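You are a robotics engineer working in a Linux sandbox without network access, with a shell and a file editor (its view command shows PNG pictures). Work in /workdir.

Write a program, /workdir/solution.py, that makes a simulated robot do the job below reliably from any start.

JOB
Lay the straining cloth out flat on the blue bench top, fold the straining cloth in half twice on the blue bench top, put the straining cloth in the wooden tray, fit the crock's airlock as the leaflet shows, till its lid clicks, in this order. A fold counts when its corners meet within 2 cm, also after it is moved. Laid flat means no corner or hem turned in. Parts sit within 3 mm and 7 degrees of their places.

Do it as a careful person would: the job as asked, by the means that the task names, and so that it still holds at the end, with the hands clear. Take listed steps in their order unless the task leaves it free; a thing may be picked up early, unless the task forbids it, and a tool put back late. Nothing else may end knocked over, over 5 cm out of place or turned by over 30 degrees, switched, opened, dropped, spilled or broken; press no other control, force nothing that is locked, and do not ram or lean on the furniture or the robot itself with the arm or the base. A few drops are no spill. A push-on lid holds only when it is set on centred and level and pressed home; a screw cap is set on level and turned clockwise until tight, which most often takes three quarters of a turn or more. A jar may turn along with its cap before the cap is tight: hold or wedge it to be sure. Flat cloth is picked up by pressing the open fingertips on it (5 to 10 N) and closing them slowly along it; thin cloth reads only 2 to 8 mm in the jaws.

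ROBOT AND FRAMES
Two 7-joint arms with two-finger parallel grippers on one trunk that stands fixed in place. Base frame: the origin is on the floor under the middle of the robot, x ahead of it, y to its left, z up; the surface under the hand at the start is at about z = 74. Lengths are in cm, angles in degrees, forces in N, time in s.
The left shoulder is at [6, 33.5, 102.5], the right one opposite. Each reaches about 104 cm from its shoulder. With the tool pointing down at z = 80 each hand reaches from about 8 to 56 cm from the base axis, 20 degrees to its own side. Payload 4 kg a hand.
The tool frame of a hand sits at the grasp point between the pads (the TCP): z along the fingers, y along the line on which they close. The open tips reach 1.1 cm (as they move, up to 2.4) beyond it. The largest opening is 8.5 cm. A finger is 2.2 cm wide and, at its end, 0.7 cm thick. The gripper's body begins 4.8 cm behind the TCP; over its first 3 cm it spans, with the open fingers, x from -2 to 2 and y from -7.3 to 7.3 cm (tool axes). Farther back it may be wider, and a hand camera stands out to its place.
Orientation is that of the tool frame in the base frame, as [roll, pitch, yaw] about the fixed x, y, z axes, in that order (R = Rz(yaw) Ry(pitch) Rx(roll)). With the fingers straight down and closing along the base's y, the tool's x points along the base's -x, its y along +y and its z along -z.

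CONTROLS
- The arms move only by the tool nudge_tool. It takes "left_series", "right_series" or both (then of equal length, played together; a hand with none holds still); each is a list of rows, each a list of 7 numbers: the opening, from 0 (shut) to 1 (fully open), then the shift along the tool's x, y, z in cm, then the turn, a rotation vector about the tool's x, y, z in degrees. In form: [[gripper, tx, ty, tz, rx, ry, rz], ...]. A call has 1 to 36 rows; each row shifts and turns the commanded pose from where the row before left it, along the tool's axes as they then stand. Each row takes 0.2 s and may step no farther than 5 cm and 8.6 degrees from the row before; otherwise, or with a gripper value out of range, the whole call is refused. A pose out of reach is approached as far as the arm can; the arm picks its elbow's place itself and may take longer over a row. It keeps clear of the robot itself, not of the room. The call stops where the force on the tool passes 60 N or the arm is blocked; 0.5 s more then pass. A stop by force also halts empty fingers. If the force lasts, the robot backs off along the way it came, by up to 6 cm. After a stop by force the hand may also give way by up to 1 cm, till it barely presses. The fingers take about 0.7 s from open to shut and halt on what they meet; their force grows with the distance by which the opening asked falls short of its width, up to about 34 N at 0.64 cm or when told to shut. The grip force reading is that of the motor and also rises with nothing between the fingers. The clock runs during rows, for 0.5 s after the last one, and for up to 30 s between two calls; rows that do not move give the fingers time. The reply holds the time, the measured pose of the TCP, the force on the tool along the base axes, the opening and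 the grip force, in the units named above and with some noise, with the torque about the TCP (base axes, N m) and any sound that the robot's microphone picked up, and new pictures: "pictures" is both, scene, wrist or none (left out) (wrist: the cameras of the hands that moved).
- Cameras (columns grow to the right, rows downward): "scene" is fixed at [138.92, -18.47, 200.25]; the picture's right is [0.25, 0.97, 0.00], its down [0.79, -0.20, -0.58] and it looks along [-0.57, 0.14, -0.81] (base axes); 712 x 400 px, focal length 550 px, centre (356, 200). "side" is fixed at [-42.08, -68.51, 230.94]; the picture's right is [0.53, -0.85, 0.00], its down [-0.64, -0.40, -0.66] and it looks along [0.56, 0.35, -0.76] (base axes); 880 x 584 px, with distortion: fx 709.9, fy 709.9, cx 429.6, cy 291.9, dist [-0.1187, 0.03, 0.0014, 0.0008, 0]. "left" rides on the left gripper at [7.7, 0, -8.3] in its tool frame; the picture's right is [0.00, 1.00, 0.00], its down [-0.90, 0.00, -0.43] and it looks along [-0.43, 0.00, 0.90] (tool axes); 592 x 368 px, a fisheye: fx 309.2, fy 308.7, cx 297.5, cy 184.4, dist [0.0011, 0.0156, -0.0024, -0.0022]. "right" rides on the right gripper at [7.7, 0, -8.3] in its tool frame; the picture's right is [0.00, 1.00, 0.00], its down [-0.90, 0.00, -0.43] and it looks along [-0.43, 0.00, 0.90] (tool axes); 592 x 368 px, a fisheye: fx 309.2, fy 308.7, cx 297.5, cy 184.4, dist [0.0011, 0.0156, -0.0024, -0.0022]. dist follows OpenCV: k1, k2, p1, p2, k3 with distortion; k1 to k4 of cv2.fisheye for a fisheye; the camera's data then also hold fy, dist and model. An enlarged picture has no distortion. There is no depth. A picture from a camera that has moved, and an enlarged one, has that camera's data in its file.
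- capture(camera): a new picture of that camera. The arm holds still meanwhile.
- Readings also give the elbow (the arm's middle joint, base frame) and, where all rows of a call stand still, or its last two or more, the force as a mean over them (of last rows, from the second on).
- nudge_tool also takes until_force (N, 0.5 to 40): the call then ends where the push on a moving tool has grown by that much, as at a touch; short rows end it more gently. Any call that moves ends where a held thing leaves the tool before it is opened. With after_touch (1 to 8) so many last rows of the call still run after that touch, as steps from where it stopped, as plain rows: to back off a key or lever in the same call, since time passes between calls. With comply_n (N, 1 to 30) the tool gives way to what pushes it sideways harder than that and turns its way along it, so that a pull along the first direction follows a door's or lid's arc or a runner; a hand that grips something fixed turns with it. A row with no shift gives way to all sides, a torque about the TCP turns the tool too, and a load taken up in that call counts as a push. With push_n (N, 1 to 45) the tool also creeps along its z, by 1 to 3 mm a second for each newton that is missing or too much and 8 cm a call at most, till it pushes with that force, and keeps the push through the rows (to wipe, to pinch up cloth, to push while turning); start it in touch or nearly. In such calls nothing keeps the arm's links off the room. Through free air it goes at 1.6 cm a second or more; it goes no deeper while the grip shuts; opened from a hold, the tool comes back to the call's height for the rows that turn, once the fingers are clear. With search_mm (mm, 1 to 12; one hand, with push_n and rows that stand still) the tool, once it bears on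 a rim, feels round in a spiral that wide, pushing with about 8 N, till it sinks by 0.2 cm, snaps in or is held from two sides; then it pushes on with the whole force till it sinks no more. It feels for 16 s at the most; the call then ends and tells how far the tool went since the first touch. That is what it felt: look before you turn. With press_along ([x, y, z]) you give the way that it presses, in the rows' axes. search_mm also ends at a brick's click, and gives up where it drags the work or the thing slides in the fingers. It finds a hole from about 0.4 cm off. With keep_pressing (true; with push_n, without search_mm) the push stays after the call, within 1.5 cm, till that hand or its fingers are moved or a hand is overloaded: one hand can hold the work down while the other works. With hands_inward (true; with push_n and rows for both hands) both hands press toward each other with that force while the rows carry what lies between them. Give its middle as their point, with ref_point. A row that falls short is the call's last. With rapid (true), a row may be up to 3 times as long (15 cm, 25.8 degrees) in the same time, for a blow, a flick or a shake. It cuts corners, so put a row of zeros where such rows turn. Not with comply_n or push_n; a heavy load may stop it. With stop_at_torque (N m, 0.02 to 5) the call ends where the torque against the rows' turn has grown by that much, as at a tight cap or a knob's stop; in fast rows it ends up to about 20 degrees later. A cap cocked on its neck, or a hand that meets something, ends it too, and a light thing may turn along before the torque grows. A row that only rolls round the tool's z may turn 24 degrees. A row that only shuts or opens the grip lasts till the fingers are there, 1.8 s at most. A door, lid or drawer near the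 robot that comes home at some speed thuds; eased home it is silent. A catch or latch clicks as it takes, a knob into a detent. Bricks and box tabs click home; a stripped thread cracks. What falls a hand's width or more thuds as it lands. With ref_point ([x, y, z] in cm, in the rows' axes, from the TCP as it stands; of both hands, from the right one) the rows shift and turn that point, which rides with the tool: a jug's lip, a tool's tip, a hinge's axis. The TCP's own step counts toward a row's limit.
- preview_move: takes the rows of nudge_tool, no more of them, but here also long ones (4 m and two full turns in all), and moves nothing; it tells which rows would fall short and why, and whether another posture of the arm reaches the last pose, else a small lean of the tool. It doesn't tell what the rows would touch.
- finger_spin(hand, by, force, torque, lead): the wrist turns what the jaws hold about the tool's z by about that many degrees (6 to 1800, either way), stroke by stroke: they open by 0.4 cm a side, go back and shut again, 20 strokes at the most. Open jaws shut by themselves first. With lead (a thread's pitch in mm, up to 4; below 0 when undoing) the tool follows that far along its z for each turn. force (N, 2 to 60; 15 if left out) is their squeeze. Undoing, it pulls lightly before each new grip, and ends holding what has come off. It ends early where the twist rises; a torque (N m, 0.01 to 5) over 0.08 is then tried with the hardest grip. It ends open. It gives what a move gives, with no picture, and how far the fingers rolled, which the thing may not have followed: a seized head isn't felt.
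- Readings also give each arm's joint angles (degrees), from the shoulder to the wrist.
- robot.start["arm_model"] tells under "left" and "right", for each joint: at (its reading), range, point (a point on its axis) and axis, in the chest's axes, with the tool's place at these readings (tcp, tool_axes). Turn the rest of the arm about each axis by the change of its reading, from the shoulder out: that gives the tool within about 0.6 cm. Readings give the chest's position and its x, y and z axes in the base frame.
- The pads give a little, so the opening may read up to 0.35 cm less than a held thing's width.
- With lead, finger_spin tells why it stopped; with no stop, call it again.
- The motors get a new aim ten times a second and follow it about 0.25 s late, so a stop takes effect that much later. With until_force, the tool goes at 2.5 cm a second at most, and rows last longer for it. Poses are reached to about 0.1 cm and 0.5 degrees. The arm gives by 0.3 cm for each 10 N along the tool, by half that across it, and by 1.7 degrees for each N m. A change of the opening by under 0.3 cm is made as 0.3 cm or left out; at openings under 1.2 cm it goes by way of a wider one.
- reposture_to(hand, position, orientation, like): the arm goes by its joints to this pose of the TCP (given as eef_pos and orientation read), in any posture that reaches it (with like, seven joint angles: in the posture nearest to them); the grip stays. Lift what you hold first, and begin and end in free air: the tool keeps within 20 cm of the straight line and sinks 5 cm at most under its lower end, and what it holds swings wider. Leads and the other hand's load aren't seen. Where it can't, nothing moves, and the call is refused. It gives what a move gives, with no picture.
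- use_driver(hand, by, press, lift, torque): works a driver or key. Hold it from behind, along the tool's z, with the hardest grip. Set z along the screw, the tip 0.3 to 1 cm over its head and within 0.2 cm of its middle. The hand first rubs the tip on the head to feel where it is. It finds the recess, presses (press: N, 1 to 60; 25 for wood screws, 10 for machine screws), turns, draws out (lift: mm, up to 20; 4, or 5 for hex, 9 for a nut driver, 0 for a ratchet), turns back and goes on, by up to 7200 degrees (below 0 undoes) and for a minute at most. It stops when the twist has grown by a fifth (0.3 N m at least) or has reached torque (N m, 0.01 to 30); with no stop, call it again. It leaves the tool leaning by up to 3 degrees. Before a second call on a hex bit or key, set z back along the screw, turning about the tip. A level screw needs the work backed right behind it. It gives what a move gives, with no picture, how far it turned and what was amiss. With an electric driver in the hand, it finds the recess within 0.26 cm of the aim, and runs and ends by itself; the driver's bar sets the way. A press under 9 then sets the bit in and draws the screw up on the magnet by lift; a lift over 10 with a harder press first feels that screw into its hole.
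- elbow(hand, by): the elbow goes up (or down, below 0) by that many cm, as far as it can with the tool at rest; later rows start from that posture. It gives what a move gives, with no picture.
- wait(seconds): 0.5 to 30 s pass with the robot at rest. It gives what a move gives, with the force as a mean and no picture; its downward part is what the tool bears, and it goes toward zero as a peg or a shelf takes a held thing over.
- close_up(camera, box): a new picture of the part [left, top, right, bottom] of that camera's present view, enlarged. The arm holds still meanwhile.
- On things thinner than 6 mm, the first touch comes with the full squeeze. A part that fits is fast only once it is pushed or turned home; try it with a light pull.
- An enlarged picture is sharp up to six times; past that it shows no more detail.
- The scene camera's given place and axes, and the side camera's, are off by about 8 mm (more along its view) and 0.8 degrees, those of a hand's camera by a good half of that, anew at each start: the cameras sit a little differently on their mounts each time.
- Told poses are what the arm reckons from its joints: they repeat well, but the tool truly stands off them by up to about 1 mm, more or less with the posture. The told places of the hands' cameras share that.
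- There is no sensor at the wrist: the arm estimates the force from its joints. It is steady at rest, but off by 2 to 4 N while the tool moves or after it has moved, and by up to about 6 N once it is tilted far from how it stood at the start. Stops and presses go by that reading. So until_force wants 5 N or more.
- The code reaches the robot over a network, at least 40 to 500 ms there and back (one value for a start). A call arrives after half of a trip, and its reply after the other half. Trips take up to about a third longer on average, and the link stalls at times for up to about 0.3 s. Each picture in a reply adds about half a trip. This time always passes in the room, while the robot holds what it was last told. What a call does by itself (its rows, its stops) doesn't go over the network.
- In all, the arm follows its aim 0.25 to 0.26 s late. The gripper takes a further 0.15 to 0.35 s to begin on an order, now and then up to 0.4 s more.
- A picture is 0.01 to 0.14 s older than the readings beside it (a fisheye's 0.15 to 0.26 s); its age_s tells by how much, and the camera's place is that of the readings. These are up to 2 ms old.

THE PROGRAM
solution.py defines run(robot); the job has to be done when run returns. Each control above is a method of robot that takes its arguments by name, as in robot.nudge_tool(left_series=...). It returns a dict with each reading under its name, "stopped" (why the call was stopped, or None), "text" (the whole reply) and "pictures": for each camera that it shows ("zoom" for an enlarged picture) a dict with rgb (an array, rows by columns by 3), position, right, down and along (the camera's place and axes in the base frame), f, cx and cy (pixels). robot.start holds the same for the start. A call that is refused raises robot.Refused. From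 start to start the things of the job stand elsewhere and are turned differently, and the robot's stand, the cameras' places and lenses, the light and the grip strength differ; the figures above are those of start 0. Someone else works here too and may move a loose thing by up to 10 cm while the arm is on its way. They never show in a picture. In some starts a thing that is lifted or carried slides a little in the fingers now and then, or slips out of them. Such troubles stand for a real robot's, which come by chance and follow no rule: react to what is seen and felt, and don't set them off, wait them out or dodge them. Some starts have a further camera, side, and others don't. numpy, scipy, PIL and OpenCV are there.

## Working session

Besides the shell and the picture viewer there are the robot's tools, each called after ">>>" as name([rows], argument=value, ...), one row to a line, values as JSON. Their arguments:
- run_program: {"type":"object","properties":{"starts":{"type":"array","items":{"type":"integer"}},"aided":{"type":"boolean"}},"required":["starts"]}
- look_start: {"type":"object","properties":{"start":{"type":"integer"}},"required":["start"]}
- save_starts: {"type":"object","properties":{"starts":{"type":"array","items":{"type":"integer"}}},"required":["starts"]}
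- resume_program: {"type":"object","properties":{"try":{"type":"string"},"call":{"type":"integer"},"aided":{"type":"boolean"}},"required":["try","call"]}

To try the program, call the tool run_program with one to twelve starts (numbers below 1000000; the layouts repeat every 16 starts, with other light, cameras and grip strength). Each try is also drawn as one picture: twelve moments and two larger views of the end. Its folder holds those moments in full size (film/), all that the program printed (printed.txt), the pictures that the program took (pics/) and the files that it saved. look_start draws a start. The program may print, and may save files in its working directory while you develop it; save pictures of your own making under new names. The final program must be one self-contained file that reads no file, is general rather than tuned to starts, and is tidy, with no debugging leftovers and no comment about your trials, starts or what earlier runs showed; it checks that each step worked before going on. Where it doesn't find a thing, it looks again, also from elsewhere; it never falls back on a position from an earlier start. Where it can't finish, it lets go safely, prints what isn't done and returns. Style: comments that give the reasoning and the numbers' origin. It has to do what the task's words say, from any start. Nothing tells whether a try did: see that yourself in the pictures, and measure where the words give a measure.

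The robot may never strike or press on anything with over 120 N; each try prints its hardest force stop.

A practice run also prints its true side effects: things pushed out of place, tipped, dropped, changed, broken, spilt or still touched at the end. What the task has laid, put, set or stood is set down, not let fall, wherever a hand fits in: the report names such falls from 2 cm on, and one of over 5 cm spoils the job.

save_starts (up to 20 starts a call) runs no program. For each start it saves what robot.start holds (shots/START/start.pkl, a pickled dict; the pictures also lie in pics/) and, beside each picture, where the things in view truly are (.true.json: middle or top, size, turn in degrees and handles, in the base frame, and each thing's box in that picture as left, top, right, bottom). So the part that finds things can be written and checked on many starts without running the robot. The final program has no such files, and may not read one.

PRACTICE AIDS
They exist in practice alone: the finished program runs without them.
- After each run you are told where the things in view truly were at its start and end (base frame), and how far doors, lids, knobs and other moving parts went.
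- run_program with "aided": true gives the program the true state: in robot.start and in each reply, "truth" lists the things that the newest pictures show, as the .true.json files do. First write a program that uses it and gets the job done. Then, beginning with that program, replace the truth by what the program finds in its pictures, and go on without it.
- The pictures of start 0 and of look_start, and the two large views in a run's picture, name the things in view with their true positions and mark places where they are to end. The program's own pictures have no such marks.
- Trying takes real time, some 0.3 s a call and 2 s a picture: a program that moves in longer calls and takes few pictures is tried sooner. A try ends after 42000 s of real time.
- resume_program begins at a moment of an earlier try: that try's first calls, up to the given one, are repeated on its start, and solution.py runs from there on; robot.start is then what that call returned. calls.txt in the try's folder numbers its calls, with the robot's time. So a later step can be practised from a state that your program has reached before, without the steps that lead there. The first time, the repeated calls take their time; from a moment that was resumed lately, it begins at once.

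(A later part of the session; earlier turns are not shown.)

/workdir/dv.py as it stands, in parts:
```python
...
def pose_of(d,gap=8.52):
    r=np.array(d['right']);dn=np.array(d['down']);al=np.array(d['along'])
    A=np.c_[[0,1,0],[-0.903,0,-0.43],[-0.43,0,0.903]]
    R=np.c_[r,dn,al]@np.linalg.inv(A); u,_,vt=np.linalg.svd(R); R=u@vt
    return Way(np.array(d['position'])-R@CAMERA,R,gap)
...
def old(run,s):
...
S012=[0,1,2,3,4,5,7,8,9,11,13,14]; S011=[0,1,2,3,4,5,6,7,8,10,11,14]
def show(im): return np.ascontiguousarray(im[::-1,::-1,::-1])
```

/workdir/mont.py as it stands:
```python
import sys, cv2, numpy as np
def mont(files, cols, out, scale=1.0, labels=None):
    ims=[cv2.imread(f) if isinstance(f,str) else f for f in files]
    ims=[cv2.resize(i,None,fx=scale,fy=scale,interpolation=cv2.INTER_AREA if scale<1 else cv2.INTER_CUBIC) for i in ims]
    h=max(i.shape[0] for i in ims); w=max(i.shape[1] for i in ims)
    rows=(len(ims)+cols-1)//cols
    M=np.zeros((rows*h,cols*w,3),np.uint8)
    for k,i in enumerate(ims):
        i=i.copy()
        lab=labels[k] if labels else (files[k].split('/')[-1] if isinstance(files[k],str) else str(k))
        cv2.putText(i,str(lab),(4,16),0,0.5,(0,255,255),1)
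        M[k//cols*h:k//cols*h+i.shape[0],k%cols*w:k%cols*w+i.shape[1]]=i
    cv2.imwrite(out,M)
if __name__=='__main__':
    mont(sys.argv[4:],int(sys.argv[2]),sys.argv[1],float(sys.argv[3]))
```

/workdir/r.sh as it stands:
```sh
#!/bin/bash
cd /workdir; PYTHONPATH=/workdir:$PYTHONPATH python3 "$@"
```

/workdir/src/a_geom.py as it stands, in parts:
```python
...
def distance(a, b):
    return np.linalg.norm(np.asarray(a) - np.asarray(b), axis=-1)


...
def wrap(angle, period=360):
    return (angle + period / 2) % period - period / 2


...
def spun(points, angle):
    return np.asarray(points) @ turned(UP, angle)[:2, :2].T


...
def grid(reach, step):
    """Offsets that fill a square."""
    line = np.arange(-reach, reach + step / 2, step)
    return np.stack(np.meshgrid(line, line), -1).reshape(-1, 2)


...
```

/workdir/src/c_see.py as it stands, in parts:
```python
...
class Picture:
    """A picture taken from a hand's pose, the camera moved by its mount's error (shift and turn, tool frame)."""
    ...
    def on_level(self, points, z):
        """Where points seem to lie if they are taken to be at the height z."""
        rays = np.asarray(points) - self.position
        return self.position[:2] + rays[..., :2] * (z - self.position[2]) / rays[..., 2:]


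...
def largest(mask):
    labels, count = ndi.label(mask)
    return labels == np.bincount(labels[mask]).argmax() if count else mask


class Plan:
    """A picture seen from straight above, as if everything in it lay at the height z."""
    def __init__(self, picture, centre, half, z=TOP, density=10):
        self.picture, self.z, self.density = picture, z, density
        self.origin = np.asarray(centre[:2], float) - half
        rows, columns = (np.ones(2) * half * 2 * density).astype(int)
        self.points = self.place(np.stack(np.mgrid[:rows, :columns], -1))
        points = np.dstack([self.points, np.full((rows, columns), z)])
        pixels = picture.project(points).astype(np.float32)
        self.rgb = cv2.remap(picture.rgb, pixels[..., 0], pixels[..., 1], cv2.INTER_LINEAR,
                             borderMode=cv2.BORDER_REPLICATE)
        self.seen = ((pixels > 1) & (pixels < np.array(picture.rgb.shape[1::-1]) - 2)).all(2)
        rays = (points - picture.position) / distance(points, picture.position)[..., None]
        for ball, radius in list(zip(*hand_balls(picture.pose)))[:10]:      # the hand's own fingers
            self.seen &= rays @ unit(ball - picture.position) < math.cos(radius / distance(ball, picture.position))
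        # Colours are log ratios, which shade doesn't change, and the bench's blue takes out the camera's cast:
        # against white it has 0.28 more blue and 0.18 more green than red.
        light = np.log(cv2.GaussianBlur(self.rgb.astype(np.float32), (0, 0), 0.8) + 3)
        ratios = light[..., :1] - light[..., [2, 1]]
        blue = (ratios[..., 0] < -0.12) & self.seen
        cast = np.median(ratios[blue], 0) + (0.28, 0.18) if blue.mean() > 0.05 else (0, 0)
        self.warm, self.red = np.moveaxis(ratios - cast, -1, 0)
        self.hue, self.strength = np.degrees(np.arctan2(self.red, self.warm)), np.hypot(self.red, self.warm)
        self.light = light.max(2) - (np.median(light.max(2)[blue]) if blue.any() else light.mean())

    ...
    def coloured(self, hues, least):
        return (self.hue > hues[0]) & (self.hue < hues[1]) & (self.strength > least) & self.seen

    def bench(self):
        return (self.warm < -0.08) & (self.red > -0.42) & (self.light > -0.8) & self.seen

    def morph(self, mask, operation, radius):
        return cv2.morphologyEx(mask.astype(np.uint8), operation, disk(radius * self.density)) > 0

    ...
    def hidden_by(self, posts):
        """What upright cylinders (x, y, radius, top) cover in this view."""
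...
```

View /workdir/v/a.png

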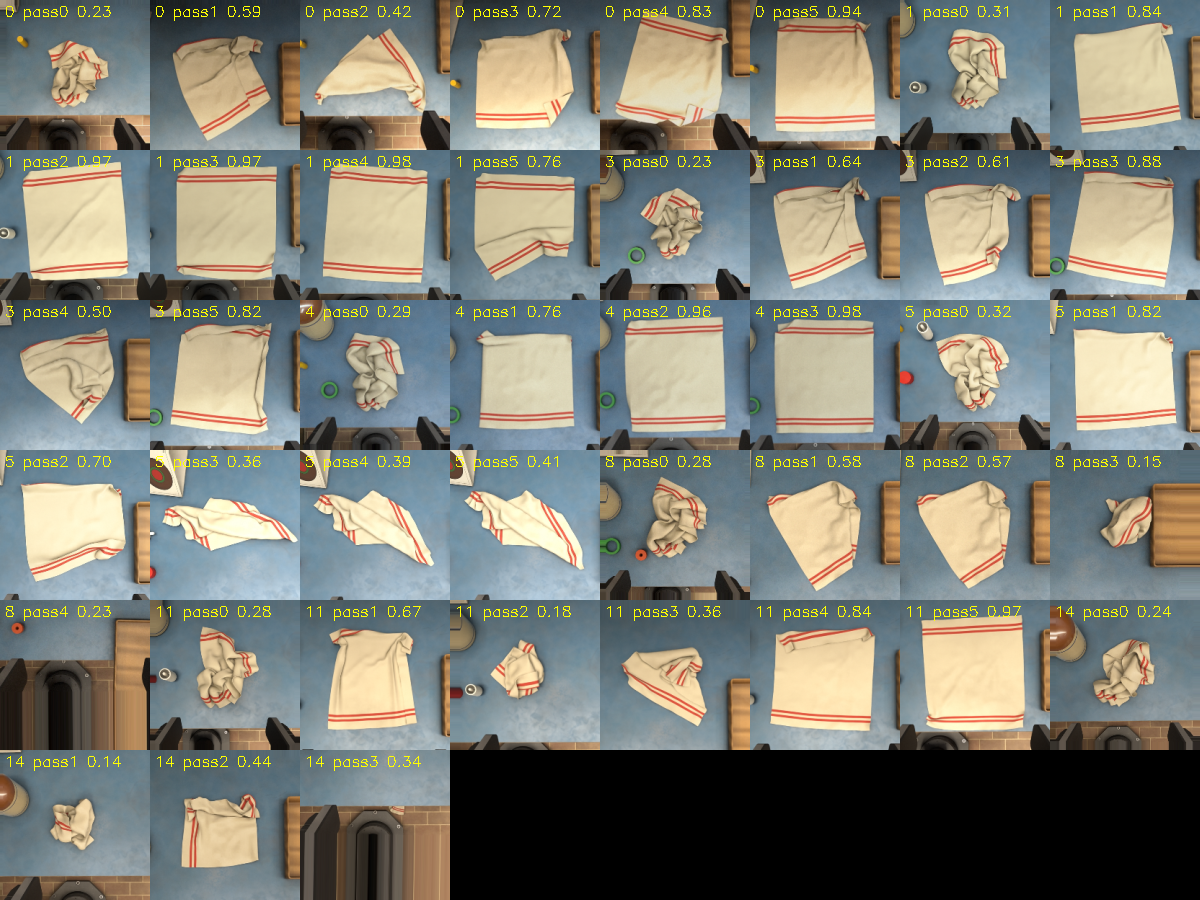

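```bash
cd /workdir; cat > src/d_find.py <<'E'
# ------------------------------------------------------------------------------------------ finding things

# Sizes as measured in the pictures. The bench stands square to the robot, with walls behind and on the left and
# the leaflet on its last third.
BENCH_LENGTH, BENCH_DEPTH, LEAFLET = 124.0, 68.0, 42.0
TRAY_SIDE, TRAY_WALL, TRAY_FLOOR, TRAY_TOP = 26.5, 0.8, 74.4, 77.5
NECK_TOP = 89.2

Bench = namedtuple('Bench', 'edge right left')          # x of the near edge, y of the two ends
Tray = namedtuple('Tray', 'centre angle size')          # size along the angle and across it

# Radius and height of what shows from above, its hues and their least strength. The cup is white.
Look = namedtuple('Look', 'radius height hues strength')
LOOKS = {'crock': Look(5.75, 11.5, (16, 34), 0.35), 'ring': Look(2.75, 1.0, (-140, -50), 0.13),
         'lid': Look(2.05, 2.2, (33, 60), 0.4), 'block': Look(3.4, 3.0, (8, 28), 0.3),
         'bung': Look(1.75, 2.8, (24, 42), 0.6), 'cup': Look(1.7, 4.5, None, 0.16),
         'float': Look(0.9, 3.4, (-25, 16), 0.2)}


def border(plan, axis, sign):
    """Where the blue top begins, coming along an axis from below (sign 1) or above (-1). None if it doesn't show."""
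    blue = largest(plan.morph(plan.bench(), cv2.MORPH_OPEN, 0.6))
    blue, seen, warm, places = (np.moveaxis(layer, axis, 0)[::sign]
                                for layer in (blue, plan.seen, plan.blueness, plan.points[..., axis]))
    first, lines, reach = blue.argmax(0), np.arange(blue.shape[1]), round(0.8 * plan.density)
    usable = (first > reach) & (first < len(blue) - reach) & seen[np.maximum(first - reach, 0), lines]
    if usable.sum() < 3 * plan.density:
        return None
    usable &= first <= np.percentile(first[usable], 12) + reach         # things on the bench hide its border
    # The border is where the colour is halfway between the two sides.
    rows = np.arange(-reach, reach + 1)[:, None] + first[usable]
    profile = np.median(warm[rows, lines[usable]], 1)
    offset = reach + 0.5 - ((profile - profile[0]) / (profile[-1] - profile[0])).clip(0, 1).sum()
    return np.median(places[first[usable], lines[usable]]) + sign * offset / plan.density


def find_bench(pictures):
    """The bench from pictures of its two halves."""
    found = {'edge': [], 'right': [], 'left': []}
    for picture in pictures:
        plan = Plan(picture, picture.position, np.array([32, 55]), density=4)
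        for name, axis, sign in (('edge', 0, 1), ('right', 1, 1), ('left', 1, -1)):
            found[name].append(border(plan, axis, sign))
    edges, rights, lefts = ([value for value in values if value is not None] for values in found.values())
    if not (edges and rights and lefts) or abs(max(lefts) - min(rights) - BENCH_LENGTH) > 5:
        return None
    middle = (max(lefts) + min(rights)) / 2
    return Bench(np.median(edges), middle - BENCH_LENGTH / 2, middle + BENCH_LENGTH / 2)


def find_tray(picture, bench):
    """The tray, if the picture shows all four of its sides."""
    plan = Plan(picture, picture.position, 40, TRAY_TOP, 6)
    x, y = np.moveaxis(picture.on_level(np.dstack([plan.points, np.full(plan.seen.shape, TRAY_TOP)]), TOP), -1, 0)
    on_bench = (x > bench.edge + 0.7) & (x < bench.edge + BENCH_DEPTH - 0.7) & (y > bench.right + 0.7)
    wood = plan.coloured((5, 31), 0.3) & on_bench
    wood = largest(plan.morph(plan.morph(wood, cv2.MORPH_CLOSE, 0.2), cv2.MORPH_OPEN, 0.4))
    if wood.sum() < 150 * plan.density ** 2:
        return None
    rim = plan.rim(wood)
    best = None
    for angle in np.arange(-45, 45, 0.5):
        # Each side is the line that most of the outline lies on, so cloth that touches the tray doesn't count.
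        votes, sides = 0, []
        for places in spun(rim, -angle).T:
            bins = np.arange(places.min() - 1, places.max() + 1, 0.1)
            counts = ndi.gaussian_filter1d(np.histogram(places, bins)[0].astype(float), 2)
            spans = bins[None, :-1] - bins[:-1, None]
            pairs = np.sqrt(counts[:, None] * counts[None]) * (abs(spans - TRAY_SIDE - 0.7) < 2.2)
            votes += pairs.max()
            sides.append(bins[list(np.unravel_index(pairs.argmax(), pairs.shape))] + 0.05)
        if best is None or votes > best[0]:
            best = (votes, angle, np.array(sides))
    _, angle, sides = best
    # Of a wall that faces the camera, the outline shows the foot, which seems nearer to it than the rim.
    nadir, height = spun(picture.position[:2], -angle)[:, None], picture.position[2]
    facing = (sides - nadir) * (1, -1) > 0
    sides = np.where(facing, nadir + (sides - nadir) * (height - TOP) / (height - TRAY_TOP), sides)
    size = sides[:, 1] - sides[:, 0]
    return Tray(spun(sides.mean(1), angle), angle, size) if abs(size - TRAY_SIDE).max() < 1.5 else None


def tray_posts(tray):
    offsets = [offset for offset in grid(1, 0.2) if abs(offset).max() > 0.9]
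    return [(*(tray.centre + spun(offset * (tray.size / 2 - 0.8), tray.angle)), 1.2, TRAY_TOP) for offset in offsets]


def posts_of(things):
    """Upright cylinders (x, y, radius, top) round the things; the cup may be standing or lying."""
    shapes = {'crock': [(5.75, 85), (3.5, 87), (2.0, NECK_TOP)], 'cup': [(2.0, 81), (4.0, 77.4)],
              'block': [(4.4, 77)], 'float': [(0.9, 78)]}
    return [(*xy, radius, top) for name, xy in things.items()
            for radius, top in shapes.get(name, [(LOOKS[name].radius, TOP + LOOKS[name].height)])]


def coloured_like(plan, name):
    look = LOOKS[name]
    if look.hues is None:
        return (plan.strength < look.strength) & (plan.light > 0) & plan.seen
    return plan.coloured(look.hues, look.strength)


def find_things(pictures, bench, known=(), skip=()):
    """Where the crock and the small things stand, as far as they show. known: posts of what isn't sought.

    Each is sought as a patch of its colour and size with blue top round it, at its own height so that the views
    agree; what has been found hides what lies behind it.
    """
    centre, half, density = (bench.edge + LEAFLET / 2 + 2, bench.left - 35), np.array([LEAFLET / 2 + 6, 37]), 5
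    things, posts = {}, list(known)
    for name, look in LOOKS.items():
        if name in skip:
            continue
        plans = [Plan(picture, centre, half, TOP + look.height, density) for picture in pictures]
        shown = [plan.seen & ~plan.hidden_by(posts) for plan in plans]

        def share(masks, inner, outer):
            radii = np.hypot(*np.mgrid[-40:41, -40:41]) / density
            kernel = ((radii >= inner) & (radii <= outer)).astype(np.float32)
            part, whole = (cv2.filter2D(np.sum(layers, 0, dtype=np.float32), -1, kernel / kernel.sum())
                           for layers in ([mask & each for mask, each in zip(masks, shown)], shown))
            return part / (whole + 0.15)

        own, blue = [coloured_like(plan, name) for plan in plans], [plan.bench() for plan in plans]
        hole = {'ring': 2.0, 'bung': 0.6}.get(name, 0)
        around = (look.radius + 0.7, look.radius + 2.2)
        score = share(own, hole, look.radius - 0.1) * (1 - share(own, *around)) * (0.3 + 0.7 * share(blue, *around))
        if hole:
            score *= 1 - share(own, 0, hole - 0.3) / 2
        x, y = np.moveaxis(plans[0].points, -1, 0)
        score *= (x > bench.edge) & (x < bench.edge + LEAFLET - 1) & (y < bench.left)
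        if score.max() > 0.2:
            things[name] = plans[0].points[largest(score > 0.9 * score.max())].mean(0)
            posts.append((*things[name], look.radius + 0.3, posts_of({name: things[name]})[0][3]))
        print(name, round(float(score.max()), 2), end=' ')  #DEV
    return things


E
python3 - <<'E'
s=open('/workdir/src/c_see.py').read()
s=s.replace("""        self.light = light.max(2)""","""        self.blueness = self.rgb[..., 2].astype(np.float32) - self.rgb[..., 0]
        self.light = light.max(2)""")
open('/workdir/src/c_see.py','w').write(s)
E
cat > /tmp/l.py <<'E'
from dv import *
import time
NAMES={'crock':'cider crock','ring':'green neck ring','lid':'red airlock lid','block':'drilled block','bung':'rubber bung','cup':'airlock cup','float':'yellow float'}
np.set_printoptions(precision=1,suppress=True,linewidth=200)
for s in S012:
    R,T,E=old('012',s); D=dict(R)
    P=lambda t,h:Picture(D[t+h]['pictures'][h],pose_of(D[t+h]['pictures'][h]),E[h])
    t0=time.time()
    b=find_bench([P('cal0','left'),P('cal0','right')]); tb=T['blue bench top_top']['top']
    print(s,'bench',b and np.array([b.edge-tb[0]+34,(b.left+b.right)/2-tb[1]]).round(2),round(time.time()-t0,1))
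    b=Bench(tb[0]-34,tb[1]-62,tb[1]+62); tt=T['wooden tray']
    for v in ('cal0','cal4'):
        t0=time.time(); tr=find_tray(P(v,'right'),b); print('   tray',tr and (tr.centre-tt['centre'][:2],round(wrap(tr.angle-tt['yaw'],90),1),tr.size),round(time.time()-t0,1))
    t0=time.time(); c=T['straining cloth']['centre']
    th=find_things([P('cal0','left'),P('cal4','left')],b,[(c[0],c[1],8,78)]); print(round(time.time()-t0,1))
    print('   ',*[(n,round(float(distance(th[n],T[NAMES[n]]['centre'][:2])),1) if n in th else None) for n in NAMES])
E
./r.sh /tmp/l.py
```

```text
0 bench [-0.7 -0.4] 0.1
   tray (array([ 0.2, -0.2]), np.float64(0.0), array([26.9, 25.8])) 0.5
   tray None 0.4
crock 0.74 ring 0.76 lid 0.88 block 0.79 bung 0.47 cup 0.44 float 0.84 0.8
    ('crock', 0.8) ('ring', 0.3) ('lid', 0.6) ('block', 0.3) ('bung', 0.2) ('cup', 4.1) ('float', 0.4)
1 bench [-0.7 -0.4] 0.1
   tray (array([ 0.4, -0.4]), np.float64(-0.5), array([26.9, 25.8])) 0.4
   tray (array([-0.1, -0.5]), np.float64(0.0), array([26.8, 25.8])) 0.4
crock 0.57 ring 0.8 lid 0.85 block 0.73 bung 0.47 cup 0.51 float 0.83 0.8
    ('crock', 1.2) ('ring', 0.1) ('lid', 0.4) ('block', 0.4) ('bung', 0.1) ('cup', 7.7) ('float', 0.2)
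2 bench [-0.5  0.3] 0.1
   tray (array([0.5, 0.2]), np.float64(0.0), array([26.8, 25.4])) 0.4
   tray None 0.4
crock 0.56 ring 0.82 lid 0.84 block 0.77 bung 0.47 cup 0.66 float 0.78 0.8
    ('crock', 1.5) ('ring', 0.2) ('lid', 0.4) ('block', 0.4) ('bung', 0.1) ('cup', 0.9) ('float', 0.7)
3 bench [-0.5 -0.1] 0.1
   tray (array([0.2, 0.1]), np.float64(0.0), array([26.7, 25.8])) 0.4
   tray (array([0.3, 0.2]), np.float64(0.0), array([26.6, 25.8])) 0.4
crock 0.57 ring 0.78 lid 0.85 block 0.79 bung 0.47 cup 0.49 float 0.88 0.9
    ('crock', 1.1) ('ring', 0.4) ('lid', 0.8) ('block', 0.8) ('bung', 0.5) ('cup', 52.7) ('float', 0.4)
4 bench [-0.9  0.1] 0.1
   tray (array([-0.1,  0. ]), np.float64(0.5), array([26.7, 25.8])) 0.4
   tray (array([-0.1,  0.3]), np.float64(0.5), array([26.5, 25.6])) 0.4
crock 0.61 ring 0.81 lid 0.87 block 0.76 bung 0.45 cup 0.69 float 0.88 0.7
    ('crock', 1.6) ('ring', 0.0) ('lid', 0.4) ('block', 0.4) ('bung', 0.3) ('cup', 39.1) ('float', 0.1)
5 bench [-0.9  0. ] 0.1
   tray (array([0.1, 0.2]), np.float64(0.0), array([26.6, 25.7])) 0.3
   tray (array([0.3, 0.2]), np.float64(0.0), array([26.6, 25.7])) 0.3
crock 0.55 ring 0.8 lid 0.88 block 0.76 bung 0.46 cup 0.52 float 0.84 0.6
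    ('crock', 1.5) ('ring', 0.0) ('lid', 0.1) ('block', 0.4) ('bung', 0.6) ('cup', 11.5) ('float', 0.6)
7 bench [-0.7  0.1] 0.1
   tray (array([-0.3, -0.1]), np.float64(-0.5), array([26.6, 25.6])) 0.3
   tray (array([-0.3,  0.1]), np.float64(-0.5), array([26.7, 25.6])) 0.3
crock 0.56 ring 0.76 lid 0.75 block 0.75 bung 0.43 cup 0.67 float 0.8 0.6
    ('crock', 1.3) ('ring', 0.3) ('lid', 0.8) ('block', 0.6) ('bung', 0.4) ('cup', 0.7) ('float', 0.1)
8 bench [-0.4  0. ] 0.1
   tray (array([ 0.3, -0. ]), np.float64(0.0), array([26.6, 25.5])) 0.3
   tray None 0.3
crock 0.77 ring 0.82 lid 0.82 block 0.81 bung 0.44 cup 0.68 float 0.74 0.6
    ('crock', 0.5) ('ring', 0.3) ('lid', 0.3) ('block', 0.5) ('bung', 0.5) ('cup', 18.0) ('float', 0.5)
9 bench [-0.8  0.1] 0.1
   tray (array([0.1, 0.2]), np.float64(0.0), array([26.7, 25.2])) 0.3
   tray None 0.2
crock 0.63 ring 0.77 lid 0.88 block 0.81 bung 0.47 cup 0.53 float 0.66 0.6
    ('crock', 1.7) ('ring', 0.3) ('lid', 0.3) ('block', 0.3) ('bung', 0.3) ('cup', 1.5) ('float', 0.7)
11 bench None 0.1
   tray (array([0.1, 0.3]), np.float64(0.5), array([26.6, 25.4])) 0.3
   tray (array([0.3, 0.1]), np.float64(0.5), array([26.7, 25.3])) 0.3
crock 0.63 ring 0.81 lid 0.87 block 0.79 bung 0.47 cup 0.44 float 0.88 0.6
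    ('crock', 1.6) ('ring', 0.4) ('lid', 0.4) ('block', 0.2) ('bung', 0.4) ('cup', 21.7) ('float', 0.5)
13 bench [-1.  0.] 0.1
   tray (array([-0.2,  0.2]), np.float64(0.0), array([26.6, 25.6])) 0.4
   tray (array([-0. ,  0.1]), np.float64(0.0), array([26.6, 25.6])) 0.4
crock 0.56 ring 0.78 lid 0.88 block 0.75 bung 0.43 cup 0.48 float 0.67 0.7
    ('crock', 1.3) ('ring', 0.1) ('lid', 0.1) ('block', 0.4) ('bung', 0.2) ('cup', 21.1) ('float', 0.8)
14 bench [-0.8  0.1] 0.1
   tray (array([-0.2, -0. ]), np.float64(0.0), array([26.3, 25.4])) 0.4
   tray None 0.3
crock 0.71 ring 0.71 lid 0.88 block 0.8 bung 0.47 cup 0.56 float 0.67 0.6
    ('crock', 0.9) ('ring', 0.0) ('lid', 0.1) ('block', 0.3) ('bung', 0.4) ('cup', 26.5) ('float', 0.6)
```

```bash
cd /workdir; cat > /tmp/l.py <<'E'
from dv import *
np.set_printoptions(precision=2,suppress=True,linewidth=220)
ims=[];lab=[]
for s in (0,4,5,9,13,14):
    R,T,E=old('012',s); D=dict(R); tb=T['blue bench top_top']['top']; e=tb[0]-34
    P=lambda t,h:Picture(D[t+h]['pictures'][h],pose_of(D[t+h]['pictures'][h]),E[h])
    for v in ('cal0','cal2','cal3'):
        p=Plan(P(v,'right'),(e,-21),np.array([3,6]),74,20)
        if s in (0,4,13): print(s,v,np.median(p.rgb,1)[36:84:3].astype(int).T)
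        im=show(p.rgb); cv2.line(im,(0,59),(30,59),(0,0,255),1); ims.append(im); lab.append('%d %s'%(s,v))
for s in (0,3,4,5,8,11):
    R,T,E=old('012',s); D=dict(R); c=T['airlock cup']['centre']
    P=lambda t,h:Picture(D[t+h]['pictures'][h],pose_of(D[t+h]['pictures'][h]),E[h])
    a=[]
    for v in ('cal0','cal4'):
        p=Plan(P(v,'left'),c,6,78.5,10); im=show(p.rgb); m=show(np.dstack([coloured_like(p,'cup')*255]*3).astype(np.uint8)); ims.append(np.hstack([im,m])); lab.append('%d %s'%(s,v))
mont(ims,5,'v/a.png',1,lab)
E
./r.sh /tmp/l.py
```

```text
0 cal0 [[ 85  89 110 152 188 201 201 200 201 203 205 205 205 204 202 204]
 [ 60  67  91 138 180 202 206 205 207 209 209 210 209 209 208 209]
 [ 45  50  76 123 169 196 204 205 206 207 207 208 208 207 207 207]]
0 cal2 [[120 117 142 198 225 226 224 225 227 229 231 231 231 229 230 230]
 [103 103 133 193 227 233 233 233 234 235 236 236 236 236 236 236]
 [ 86  87 119 184 223 233 234 234 235 235 236 236 236 236 236 236]]
0 cal3 [[ 94 107 155 192 198 197 197 199 201 202 202 202 202 203 202 203]
 [ 81  97 147 192 204 205 205 206 207 207 208 208 208 209 208 208]
 [ 69  84 138 186 203 206 206 206 207 208 208 208 208 208 208 208]]
4 cal0 [[105 123 140 148 149 147 147 146 146 146 146 146 145 146 145 145]
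 [106 122 148 164 171 173 174 174 174 174 173 173 173 174 173 173]
 [102 125 156 180 193 198 199 199 199 199 198 199 199 199 199 198]]
4 cal2 [[114 121 133 154 174 181 181 181 180 180 179 179 180 179 180 179]
 [107 108 124 159 195 210 214 215 214 214 213 213 214 213 213 212]
 [100 102 122 168 213 235 240 242 242 241 241 241 241 241 241 241]]
4 cal3 [[113 122 144 163 171 170 169 168 168 169 168 168 168 168 168 168]
 [107 121 148 181 198 200 200 200 199 199 200 199 199 199 199 199]
 [103 115 154 197 221 225 226 226 226 226 225 226 225 225 226 226]]
13 cal0 [[114 125 144 166 172 172 170 171 171 172 172 172 172 172 171 171]
 [109 120 146 173 187 190 191 191 192 192 192 192 192 192 192 191]
 [ 96 112 143 177 196 202 204 205 205 206 205 205 205 205 204 204]]
13 cal2 [[124 128 144 166 178 179 179 179 180 181 181 181 182 183 182 182]
 [119 127 151 182 198 202 202 202 204 204 204 205 205 205 204 204]
 [106 120 153 190 211 216 217 218 219 219 220 220 221 220 220 219]]
13 cal3 [[125 123 131 150 172 181 181 180 180 180 180 181 182 182 181 181]
 [119 120 132 159 188 200 203 203 203 203 203 203 204 204 203 203]
 [104 109 127 163 197 213 217 218 218 218 218 218 219 219 218 218]]
```

View /workdir/v/a.png

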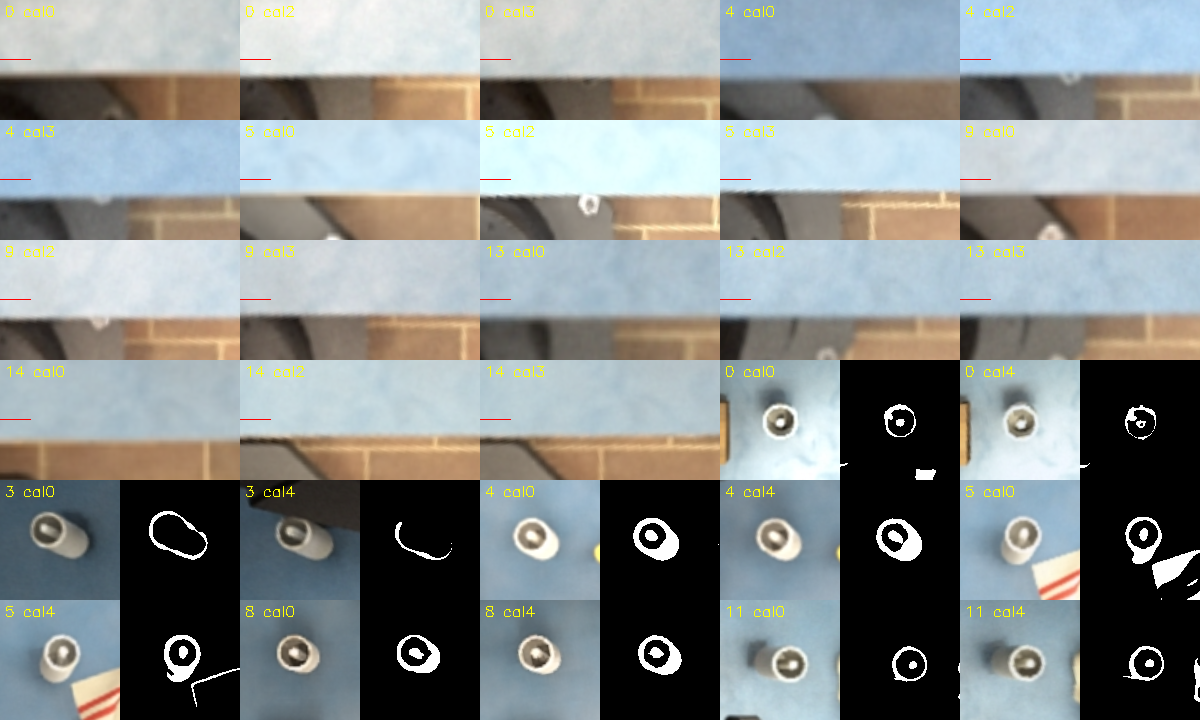

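```bash
cd /workdir; cat runs/014_start3/log.txt | cut -c1-260; ls runs/014_start3; cat > /tmp/l.py <<'E'
from dv import *
for s in S012:
    R,T,E=old('012',s); D=dict(R); tb=T['blue bench top_top']['top']; e=tb[0]-34
    P=lambda t,h:Picture(D[t+h]['pictures'][h],pose_of(D[t+h]['pictures'][h]),E[h])
    pl=Plan(P('cal0','left'),(52,21),np.array([32,55]),density=6); pr=Plan(P('cal0','right'),(52,-21),np.array([32,55]),density=6)
    f=lambda v,o:None if v is None else round(v-o,2)
    print(s,f(border(pl,1,-1),tb[1]),f(border(pr,1,1),tb[1]),f(border(pl,0,1),e),f(border(pr,0,1),e))
E
./r.sh /tmp/l.py
```

```text
slid l t 178.5 [40.03, -16.98, 76.52] [180, 0, 45] F [0.2, 3.2, 5.7] gap 0.0 18.5 
slid r t 178.5 [63.93, -17.09, 76.67] [180, 0, 45] F [-0.1, 0.2, 3.3] gap 0.0 18.0 
LOOK turned t 184.0 [[35.0, -7.6, 74.7], [69.2, -7.4, 74.4], [69.1, -7.9, 74.1], [35.2, -7.7, 72.8]] top 75.3 open 0.51
{'name': 'straining cloth', 'centre': [51.7, -16.7, 74.1], 'corners': [[35.0, -7.6, 74.7], [34.9, -26.8, 72.7], [68.7, -27.0, 75.1], [69.2, -7.4, 74.4]], 'top_z': 75.3, 'own_corners': [[35.0, -7.6, 74.7], [69.2, -7.4, 74.4], [69.1, -7.9, 74.1], [35.2, -7.7, 72
  J pre ('l', [33, 69, 10, 134, -131, 85, 103]) ('r', [-73, 78, -40, 122, -16, 30, 53])
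   in [[35.0, -7.6, 74.7], [69.2, -7.4, 74.4], [69.1, -7.9, 74.1], [35.2, -7.7, 72.8]] 75.3 l=8.50/0 r=8.50/0
faced l t 195.1 [35.69, -8.62, 75.27] [117, 0, 10] F [-3.7, 3.9, -0.1] gap 0.32 23.0 
faced r t 195.1 [35.61, -25.86, 75.23] [-116, 0, -10] F [-4.1, -7.2, 4.9] gap 0.28 22.1 
   grasped [[35.1, -7.9, 75.7], [69.2, -7.4, 74.4], [69.1, -7.9, 74.1], [34.8, -9.0, 75.0]] 75.7 l=0.32/23 r=0.28/22
s 1.25 {'left': array([ 64.95, -10.65]), 'right': array([ 64.95, -23.75])}
   pulled [[32.2, -7.8, 76.3], [66.3, -6.7, 74.4], [66.3, -7.2, 74.1], [32.0, -9.0, 75.6]] 76.3 l=0.32/22 r=0.28/23
  J pulled ('l', [38, 67, 6, 136, -138, 84, 102]) ('r', [-74, 79, -41, 129, -16, 23, 54])
   half [[49.0, -7.8, 91.1], [66.2, -6.7, 74.4], [66.1, -7.2, 74.1], [49.0, -9.4, 91.2]] 91.2 l=0.32/22 r=0.28/22
  J half ('l', [12, 46, -8, 106, -89, 53, -42]) ('r', [-40, 50, -23, 100, -44, 68, -48])
   down [[65.3, -8.7, 77.7], [66.2, -6.7, 74.4], [66.2, -7.3, 74.1], [66.2, -9.8, 76.8]] 77.7 l=0.32/22 r=0.32/22
  J down ('l', [27, 70, 16, 51, -60, 66, -162]) ('r', [-8, 65, 5, 62, -42, 74, -140])
down l t 204.4 [65.09, -9.3, 77.02] [-142, 0, 170] F [-0.5, -0.4, 1.5] gap 0.32 22.7 
down r t 204.4 [65.16, -25.15, 76.78] [142, 0, -170] F [0.8, 0.3, 3.1] gap 0.32 22.9 
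   free [[66.3, -7.5, 74.9], [66.2, -6.7, 74.4], [66.2, -7.2, 74.1], [66.2, -8.7, 76.1]] 76.2 l=2.03/0 r=1.99/0
  J upright ('l', [27, 44, 5, 54, -13, 78, -22]) ('r', [-20, 38, -20, 68, 2, 76, 3])
LOOK fold2 t 216.4 [[66.3, -7.5, 74.9], [66.2, -6.7, 74.4], [66.2, -7.2, 74.1], [66.2, -8.7, 76.1]] top 76.2 open 0.26
{'name': 'straining cloth', 'centre': [58.3, -16.5, 74.4], 'corners': [[49.8, -7.1, 75.7], [49.4, -26.8, 74.8], [66.5, -26.5, 74.5], [66.2, -6.7, 74.4]], 'top_z': 76.2, 'own_corners': [[66.3, -7.5, 74.9], [66.2, -6.7, 74.4], [66.2, -7.2, 74.1], [66.2, -8.7, 76
calls.txt
film
film.png
k191_in.png
k195_grasped.png
k196_pulled.png
k200_half.png
k204_down.png
k208_free.png
log.txt
pics
printed.txt
rec.pkl
solution.py
0 62.71 -63.39 -0.9 -0.57
1 62.91 -63.55 -0.92 -0.41
2 63.04 -62.58 -0.71 -0.41
3 62.74 -62.86 -0.3 -0.63
4 63.04 -63.05 -0.76 -1.09
5 62.69 -62.76 -0.92 -0.76
7 62.88 -62.77 -0.6 -0.98
8 63.05 -62.86 -0.23 -0.76
9 62.72 -62.62 -0.93 -0.74
11 62.56 None -1.4 -0.54
13 62.88 -62.72 -0.86 -0.95
14 62.84 -62.75 -0.63 -1.07
```

```bash
cd /workdir; python3 - <<'E'
s=open('/workdir/src/d_find.py').read()
s=s.replace("124.0, 68.0, 42.0","125.6, 69.6, 43.0")
i=s.index('def border('); j=s.index('def find_tray(')
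s=s[:i]+'''def border(plan, axis, sign):
    """About where the blue top begins, coming along an axis from below (sign 1) or above (-1), if that shows."""
    blue = largest(plan.morph(plan.bench(), cv2.MORPH_OPEN, 0.6))
    blue, seen, places = (np.moveaxis(layer, axis, 0)[::sign] for layer in (blue, plan.seen, plan.points[..., axis]))
    first, lines = blue.argmax(0), np.arange(blue.shape[1])
    usable = (first > 3) & seen[np.maximum(first - 3, 0), lines]
    if usable.sum() < 10 * plan.density:
        return None
    return sign * np.percentile(sign * places[first, lines][usable], 15)    # things and glare only hide the border


def find_bench(pictures):
    plans = [Plan(picture, picture.position, np.array([32, 55]), density=4) for picture in pictures]
    edges, ends = ([place for place in (border(plan, *way) for plan in plans) if place is not None]
                   for way in ((0, 1), (1, -1)))
    if not edges or not ends:
        return None
    return Bench(np.median(edges), np.median(ends) - BENCH_LENGTH, np.median(ends))


def edge_near(picture, x, lines, reach):
    """x of the bench's edge: the sharpest change of colour near x along the given lines of y. None if unclear."""
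    plan = Plan(picture, (x, np.mean(lines)), np.array([reach + 0.3, np.ptp(lines) / 2 + 0.1]), density=20)
    change = np.linalg.norm(ndi.gaussian_filter(plan.rgb.astype(np.float32), (2, 4, 0), order=(1, 0, 0)), axis=2)
    columns = ((np.asarray(lines) - plan.origin[1]) * plan.density).astype(int)
    columns = columns[plan.seen[:, columns].all(0)]
    places = plan.points[change[:, columns].argmax(0), 0, 0]
    agreeing = abs(places[:, None] - places) < 0.15
    if len(places) < 8 or agreeing.sum(1).max() < 0.4 * len(places):
        return None
    return places[agreeing[agreeing.sum(1).argmax()]].mean()


'''+s[j:]
s=s.replace('''    if look.hues is None:
        return (plan.strength < look.strength) & (plan.light > 0) & plan.seen
''','''    if look.hues is None:                               # warmer or lighter than the top round it, glare or not
        warmer, lighter = (layer - ndi.median_filter(layer[::4, ::4], 3 * plan.density).repeat(4, 0).repeat(4, 1)
                           [:len(layer), :layer.shape[1]] for layer in (plan.warm, plan.light))
        return ((warmer > 0.12) | (lighter > 0.2)) & (plan.strength < look.strength)
''')
s=s.replace("Look(1.7, 4.5, None, 0.16)","Look(1.7, 4.5, None, 0.45)").replace("Look(5.75, 11.5,","Look(5.5, 12.0,")
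s=s.replace("around = (look.radius + 0.7, look.radius + 2.2)","around = (look.radius + 1.2, look.radius + 2.4)")
s=s.replace("look.radius + 0.3, posts_of","look.radius + 0.8, posts_of")
open('/workdir/src/d_find.py','w').write(s)
E
cat > /tmp/l.py <<'E'
from dv import *
import time
NAMES={'crock':'cider crock','ring':'green neck ring','lid':'red airlock lid','block':'drilled block','bung':'rubber bung','cup':'airlock cup','float':'yellow float'}
np.set_printoptions(precision=1,suppress=True,linewidth=200)
for s in S012:
    R,T,E=old('012',s); D=dict(R)
    P=lambda t,h:Picture(D[t+h]['pictures'][h],pose_of(D[t+h]['pictures'][h]),E[h])
    b=find_bench([P('cal0','left'),P('cal4','left')]); tb=T['blue bench top_top']['top']; e=tb[0]-34.8
    f=lambda v:None if v is None else round(float(v-e),2)
    print(s,'bench',b and np.array([b.edge-e,(b.left+b.right)/2-tb[1]]).round(2),[f(edge_near(P(v,'right'),b.edge,np.arange(-40,0,0.5),1.5)) for v in ('cal0','cal1','cal2','cal3','cal4')])
    b=Bench(e,tb[1]-62.8,tb[1]+62.8)
    t0=time.time(); c=T['straining cloth']['centre']
    th=find_things([P('cal0','left'),P('cal4','left')],b,[(c[0],c[1],8,78)]); print(round(time.time()-t0,1), th['crock']-T['cider crock']['centre'][:2],np.array(T['cider crock']['centre'][:2])-[52,21])
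    print('   ',*[(n,round(float(distance(th[n],T[NAMES[n]]['centre'][:2])),1) if n in th else None) for n in NAMES])
E
./r.sh /tmp/l.py
```

```text
0 bench [ 0.2 -0.5] [0.04, -0.02, 0.02, -0.1, -0.18]
crock 0.76 ring 0.76 lid 0.88 block 0.87 bung 0.47 cup 0.72 float 0.88 0.7 [-1.1  0.2] [10.9 -3.5]
    ('crock', 1.1) ('ring', 0.3) ('lid', 0.6) ('block', 0.4) ('bung', 0.2) ('cup', 0.2) ('float', 0.4)
1 bench [ 0. -0.] [0.37, 0.36, 0.27, -0.13, -0.2]
crock 0.62 ring 0.8 lid 0.88 block 0.81 bung 0.47 cup 0.88 float 0.88 0.8 [-1.6 -0.2] [18.9  1.9]
    ('crock', 1.6) ('ring', 0.1) ('lid', 0.4) ('block', 0.4) ('bung', 0.1) ('cup', 0.2) ('float', 0.3)
2 bench [0.5 0.2] [0.36, -0.11, 0.01, 0.23, 0.23]
crock 0.59 ring 0.81 lid 0.87 block 0.86 bung 0.47 cup 0.82 float 0.84 0.7 [-2.   0.2] [22.3 -5.2]
    ('crock', 2.0) ('ring', 0.1) ('lid', 0.4) ('block', 0.3) ('bung', 0.1) ('cup', 1.0) ('float', 0.5)
3 bench [ 0.7 -0.5] [0.08, 0.04, 0.07, 0.11, 0.12]
crock 0.6 ring 0.8 lid 0.88 block 0.87 bung 0.47 cup 0.74 float 0.88 0.6 [-1.6 -0.2] [19.4  0.3]
    ('crock', 1.6) ('ring', 0.4) ('lid', 0.8) ('block', 0.7) ('bung', 0.5) ('cup', 0.3) ('float', 0.4)
4 bench [0.1 0.1] [-0.18, 0.05, 0.05, -0.13, -0.25]
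crock 0.65 ring 0.81 lid 0.88 block 0.86 bung 0.46 cup 0.88 float 0.88 0.6 [-2.1  0. ] [21.3 -0.3]
    ('crock', 2.1) ('ring', 0.0) ('lid', 0.4) ('block', 0.4) ('bung', 0.3) ('cup', 0.2) ('float', 0.1)
5 bench [ 0.2 -0.2] [0.03, -0.21, -0.01, 0.19, 0.24]
crock 0.57 ring 0.79 lid 0.88 block 0.86 bung 0.46 cup 0.79 float 0.88 0.7 [-1.4 -1.4] [17.8 23.1]
    ('crock', 1.9) ('ring', 0.1) ('lid', 0.0) ('block', 0.4) ('bung', 0.5) ('cup', 0.3) ('float', 0.6)
7 bench [  0.5 -11.8] [-0.13, -0.06, -0.09, -0.1, -0.12]
crock 0.59 ring 0.76 lid 0.83 block 0.86 bung 0.45 cup 0.75 float 0.74 0.6 [-1.5 -1.2] [18.5 17.8]
    ('crock', 1.9) ('ring', 0.3) ('lid', 0.7) ('block', 0.7) ('bung', 0.4) ('cup', 24.7) ('float', 0.1)
8 bench [ 0.7 -0.1] [0.04, -0.01, -0.01, -0.03, -0.07]
crock 0.81 ring 0.82 lid 0.85 block 0.88 bung 0.43 cup 0.88 float 0.86 0.6 [-0.7  0.3] [14.  -4.6]
    ('crock', 0.8) ('ring', 0.3) ('lid', 0.3) ('block', 0.5) ('bung', 0.6) ('cup', 0.5) ('float', 0.6)
9 bench [-0.  -0.1] [0.04, -0.24, -0.15, 0.03, 0.02]
crock 0.67 ring 0.77 lid 0.88 block 0.88 bung 0.47 cup 0.84 float 0.68 0.6 [-2.2  0.2] [21.4 -2.9]
    ('crock', 2.2) ('ring', 0.4) ('lid', 0.3) ('block', 0.3) ('bung', 0.3) ('cup', 0.2) ('float', 0.7)
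11 bench [-0.3 -0.1] [0.03, -0.23, -0.13, 0.18, 0.24]
crock 0.65 ring 0.81 lid 0.88 block 0.86 bung 0.47 cup 0.88 float 0.88 0.6 [-1.8  0.7] [ 17.7 -13.6]
    ('crock', 2.0) ('ring', 0.4) ('lid', 0.4) ('block', 0.2) ('bung', 0.4) ('cup', 0.4) ('float', 0.4)
13 bench [ 0.2 -1.9] [-0.1, -0.17, -0.07, 0.04, 0.06]
crock 0.59 ring 0.78 lid 0.88 block 0.83 bung 0.43 cup 0.88 float 0.8 0.6 [-1.5  0.3] [15.6 -5.3]
    ('crock', 1.6) ('ring', 0.1) ('lid', 0.1) ('block', 0.4) ('bung', 0.2) ('cup', 0.3) ('float', 0.8)
14 bench [ 0.4 -0.1] [-0.31, -0.06, -0.07, -0.12, -0.15]
crock 0.75 ring 0.71 lid 0.88 block 0.87 bung 0.47 cup 0.88 float 0.77 0.6 [-1.1  0.6] [16.7 -8.6]
    ('crock', 1.3) ('ring', 0.0) ('lid', 0.0) ('block', 0.2) ('bung', 0.4) ('cup', 0.2) ('float', 0.6)
```

```bash
cd /workdir; sed -i 's/Look(5.5, 12.0,/Look(5.5, 8.8,/; s/np.median(ends) - BENCH_LENGTH, np.median(ends))/max(ends) - BENCH_LENGTH, max(ends))/' src/d_find.py; cat > /tmp/l2.py <<'E'
from dv import *
NAMES={'crock':'cider crock','ring':'green neck ring','lid':'red airlock lid','block':'drilled block','bung':'rubber bung','cup':'airlock cup','float':'yellow float'}
ims=[];lab=[]
for s in S012:
    R,T,E=old('012',s); D=dict(R)
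    P=lambda t,h:Picture(D[t+h]['pictures'][h],pose_of(D[t+h]['pictures'][h]),E[h])
    tb=T['blue bench top_top']['top']; e=tb[0]-34.8; b=Bench(e,tb[1]-62.8,tb[1]+62.8); c=T['straining cloth']['centre']
    th=find_things([P('cal0','left'),P('cal4','left')],b,[(c[0],c[1],8,78)]); print()
    print('   ',s,*[(n,round(float(distance(th[n],T[NAMES[n]]['centre'][:2])),1) if n in th else None) for n in NAMES])
    p=Plan(P('cal0','left'),(e+22,b.left-35),np.array([26,37]),76,4); im=p.rgb.copy()
    for n,xy in th.items(): cv2.circle(im,tuple(((xy-p.origin)*4).astype(int)[::-1].tolist()),int(LOOKS[n].radius*4+3),(255,0,255) if n=='cup' else (255,255,0),1)
    ims.append(show(im)); lab.append(s)
mont(ims,4,'v/a.png',1,lab)
E
./r.sh /tmp/l2.py
```

```text
crock 0.85 ring 0.76 lid 0.88 block 0.87 bung 0.47 cup 0.72 float 0.88 
    0 ('crock', 0.2) ('ring', 0.3) ('lid', 0.6) ('block', 0.4) ('bung', 0.2) ('cup', 0.2) ('float', 0.4)
crock 0.57 ring 0.8 lid 0.88 block 0.81 bung 0.47 cup 0.88 float 0.88 
    1 ('crock', 0.1) ('ring', 0.1) ('lid', 0.4) ('block', 0.4) ('bung', 0.1) ('cup', 0.2) ('float', 0.3)
crock 0.58 ring 0.81 lid 0.87 block 0.86 bung 0.47 cup 0.82 float 0.84 
    2 ('crock', 0.4) ('ring', 0.1) ('lid', 0.4) ('block', 0.3) ('bung', 0.1) ('cup', 1.0) ('float', 0.5)
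crock 0.58 ring 0.8 lid 0.88 block 0.87 bung 0.47 cup 0.74 float 0.88 
    3 ('crock', 0.4) ('ring', 0.4) ('lid', 0.8) ('block', 0.7) ('bung', 0.5) ('cup', 0.3) ('float', 0.4)
crock 0.63 ring 0.81 lid 0.88 block 0.86 bung 0.46 cup 0.88 float 0.88 
    4 ('crock', 0.1) ('ring', 0.0) ('lid', 0.4) ('block', 0.4) ('bung', 0.3) ('cup', 0.2) ('float', 0.1)
crock 0.59 ring 0.79 lid 0.88 block 0.86 bung 0.46 cup 0.79 float 0.88 
    5 ('crock', 0.8) ('ring', 0.1) ('lid', 0.0) ('block', 0.4) ('bung', 0.5) ('cup', 0.3) ('float', 0.6)
crock 0.57 ring 0.76 lid 0.83 block 0.86 bung 0.45 cup 0.75 float 0.74 
    7 ('crock', 0.8) ('ring', 0.3) ('lid', 0.7) ('block', 0.7) ('bung', 0.4) ('cup', 24.7) ('float', 0.1)
crock 0.8 ring 0.82 lid 0.85 block 0.88 bung 0.43 cup 0.88 float 0.86 
    8 ('crock', 0.6) ('ring', 0.3) ('lid', 0.3) ('block', 0.5) ('bung', 0.6) ('cup', 0.5) ('float', 0.6)
crock 0.65 ring 0.77 lid 0.88 block 0.88 bung 0.47 cup 0.84 float 0.68 
    9 ('crock', 0.1) ('ring', 0.4) ('lid', 0.3) ('block', 0.3) ('bung', 0.3) ('cup', 0.2) ('float', 0.7)
crock 0.67 ring 0.81 lid 0.88 block 0.86 bung 0.47 cup 0.88 float 0.88 
    11 ('crock', 0.5) ('ring', 0.4) ('lid', 0.4) ('block', 0.2) ('bung', 0.4) ('cup', 0.4) ('float', 0.4)
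crock 0.61 ring 0.78 lid 0.88 block 0.83 bung 0.43 cup 0.88 float 0.8 
    13 ('crock', 0.3) ('ring', 0.1) ('lid', 0.1) ('block', 0.4) ('bung', 0.2) ('cup', 0.3) ('float', 0.8)
crock 0.73 ring 0.71 lid 0.88 block 0.87 bung 0.47 cup 0.88 float 0.77 
    14 ('crock', 0.6) ('ring', 0.0) ('lid', 0.0) ('block', 0.2) ('bung', 0.4) ('cup', 0.2) ('float', 0.6)
```

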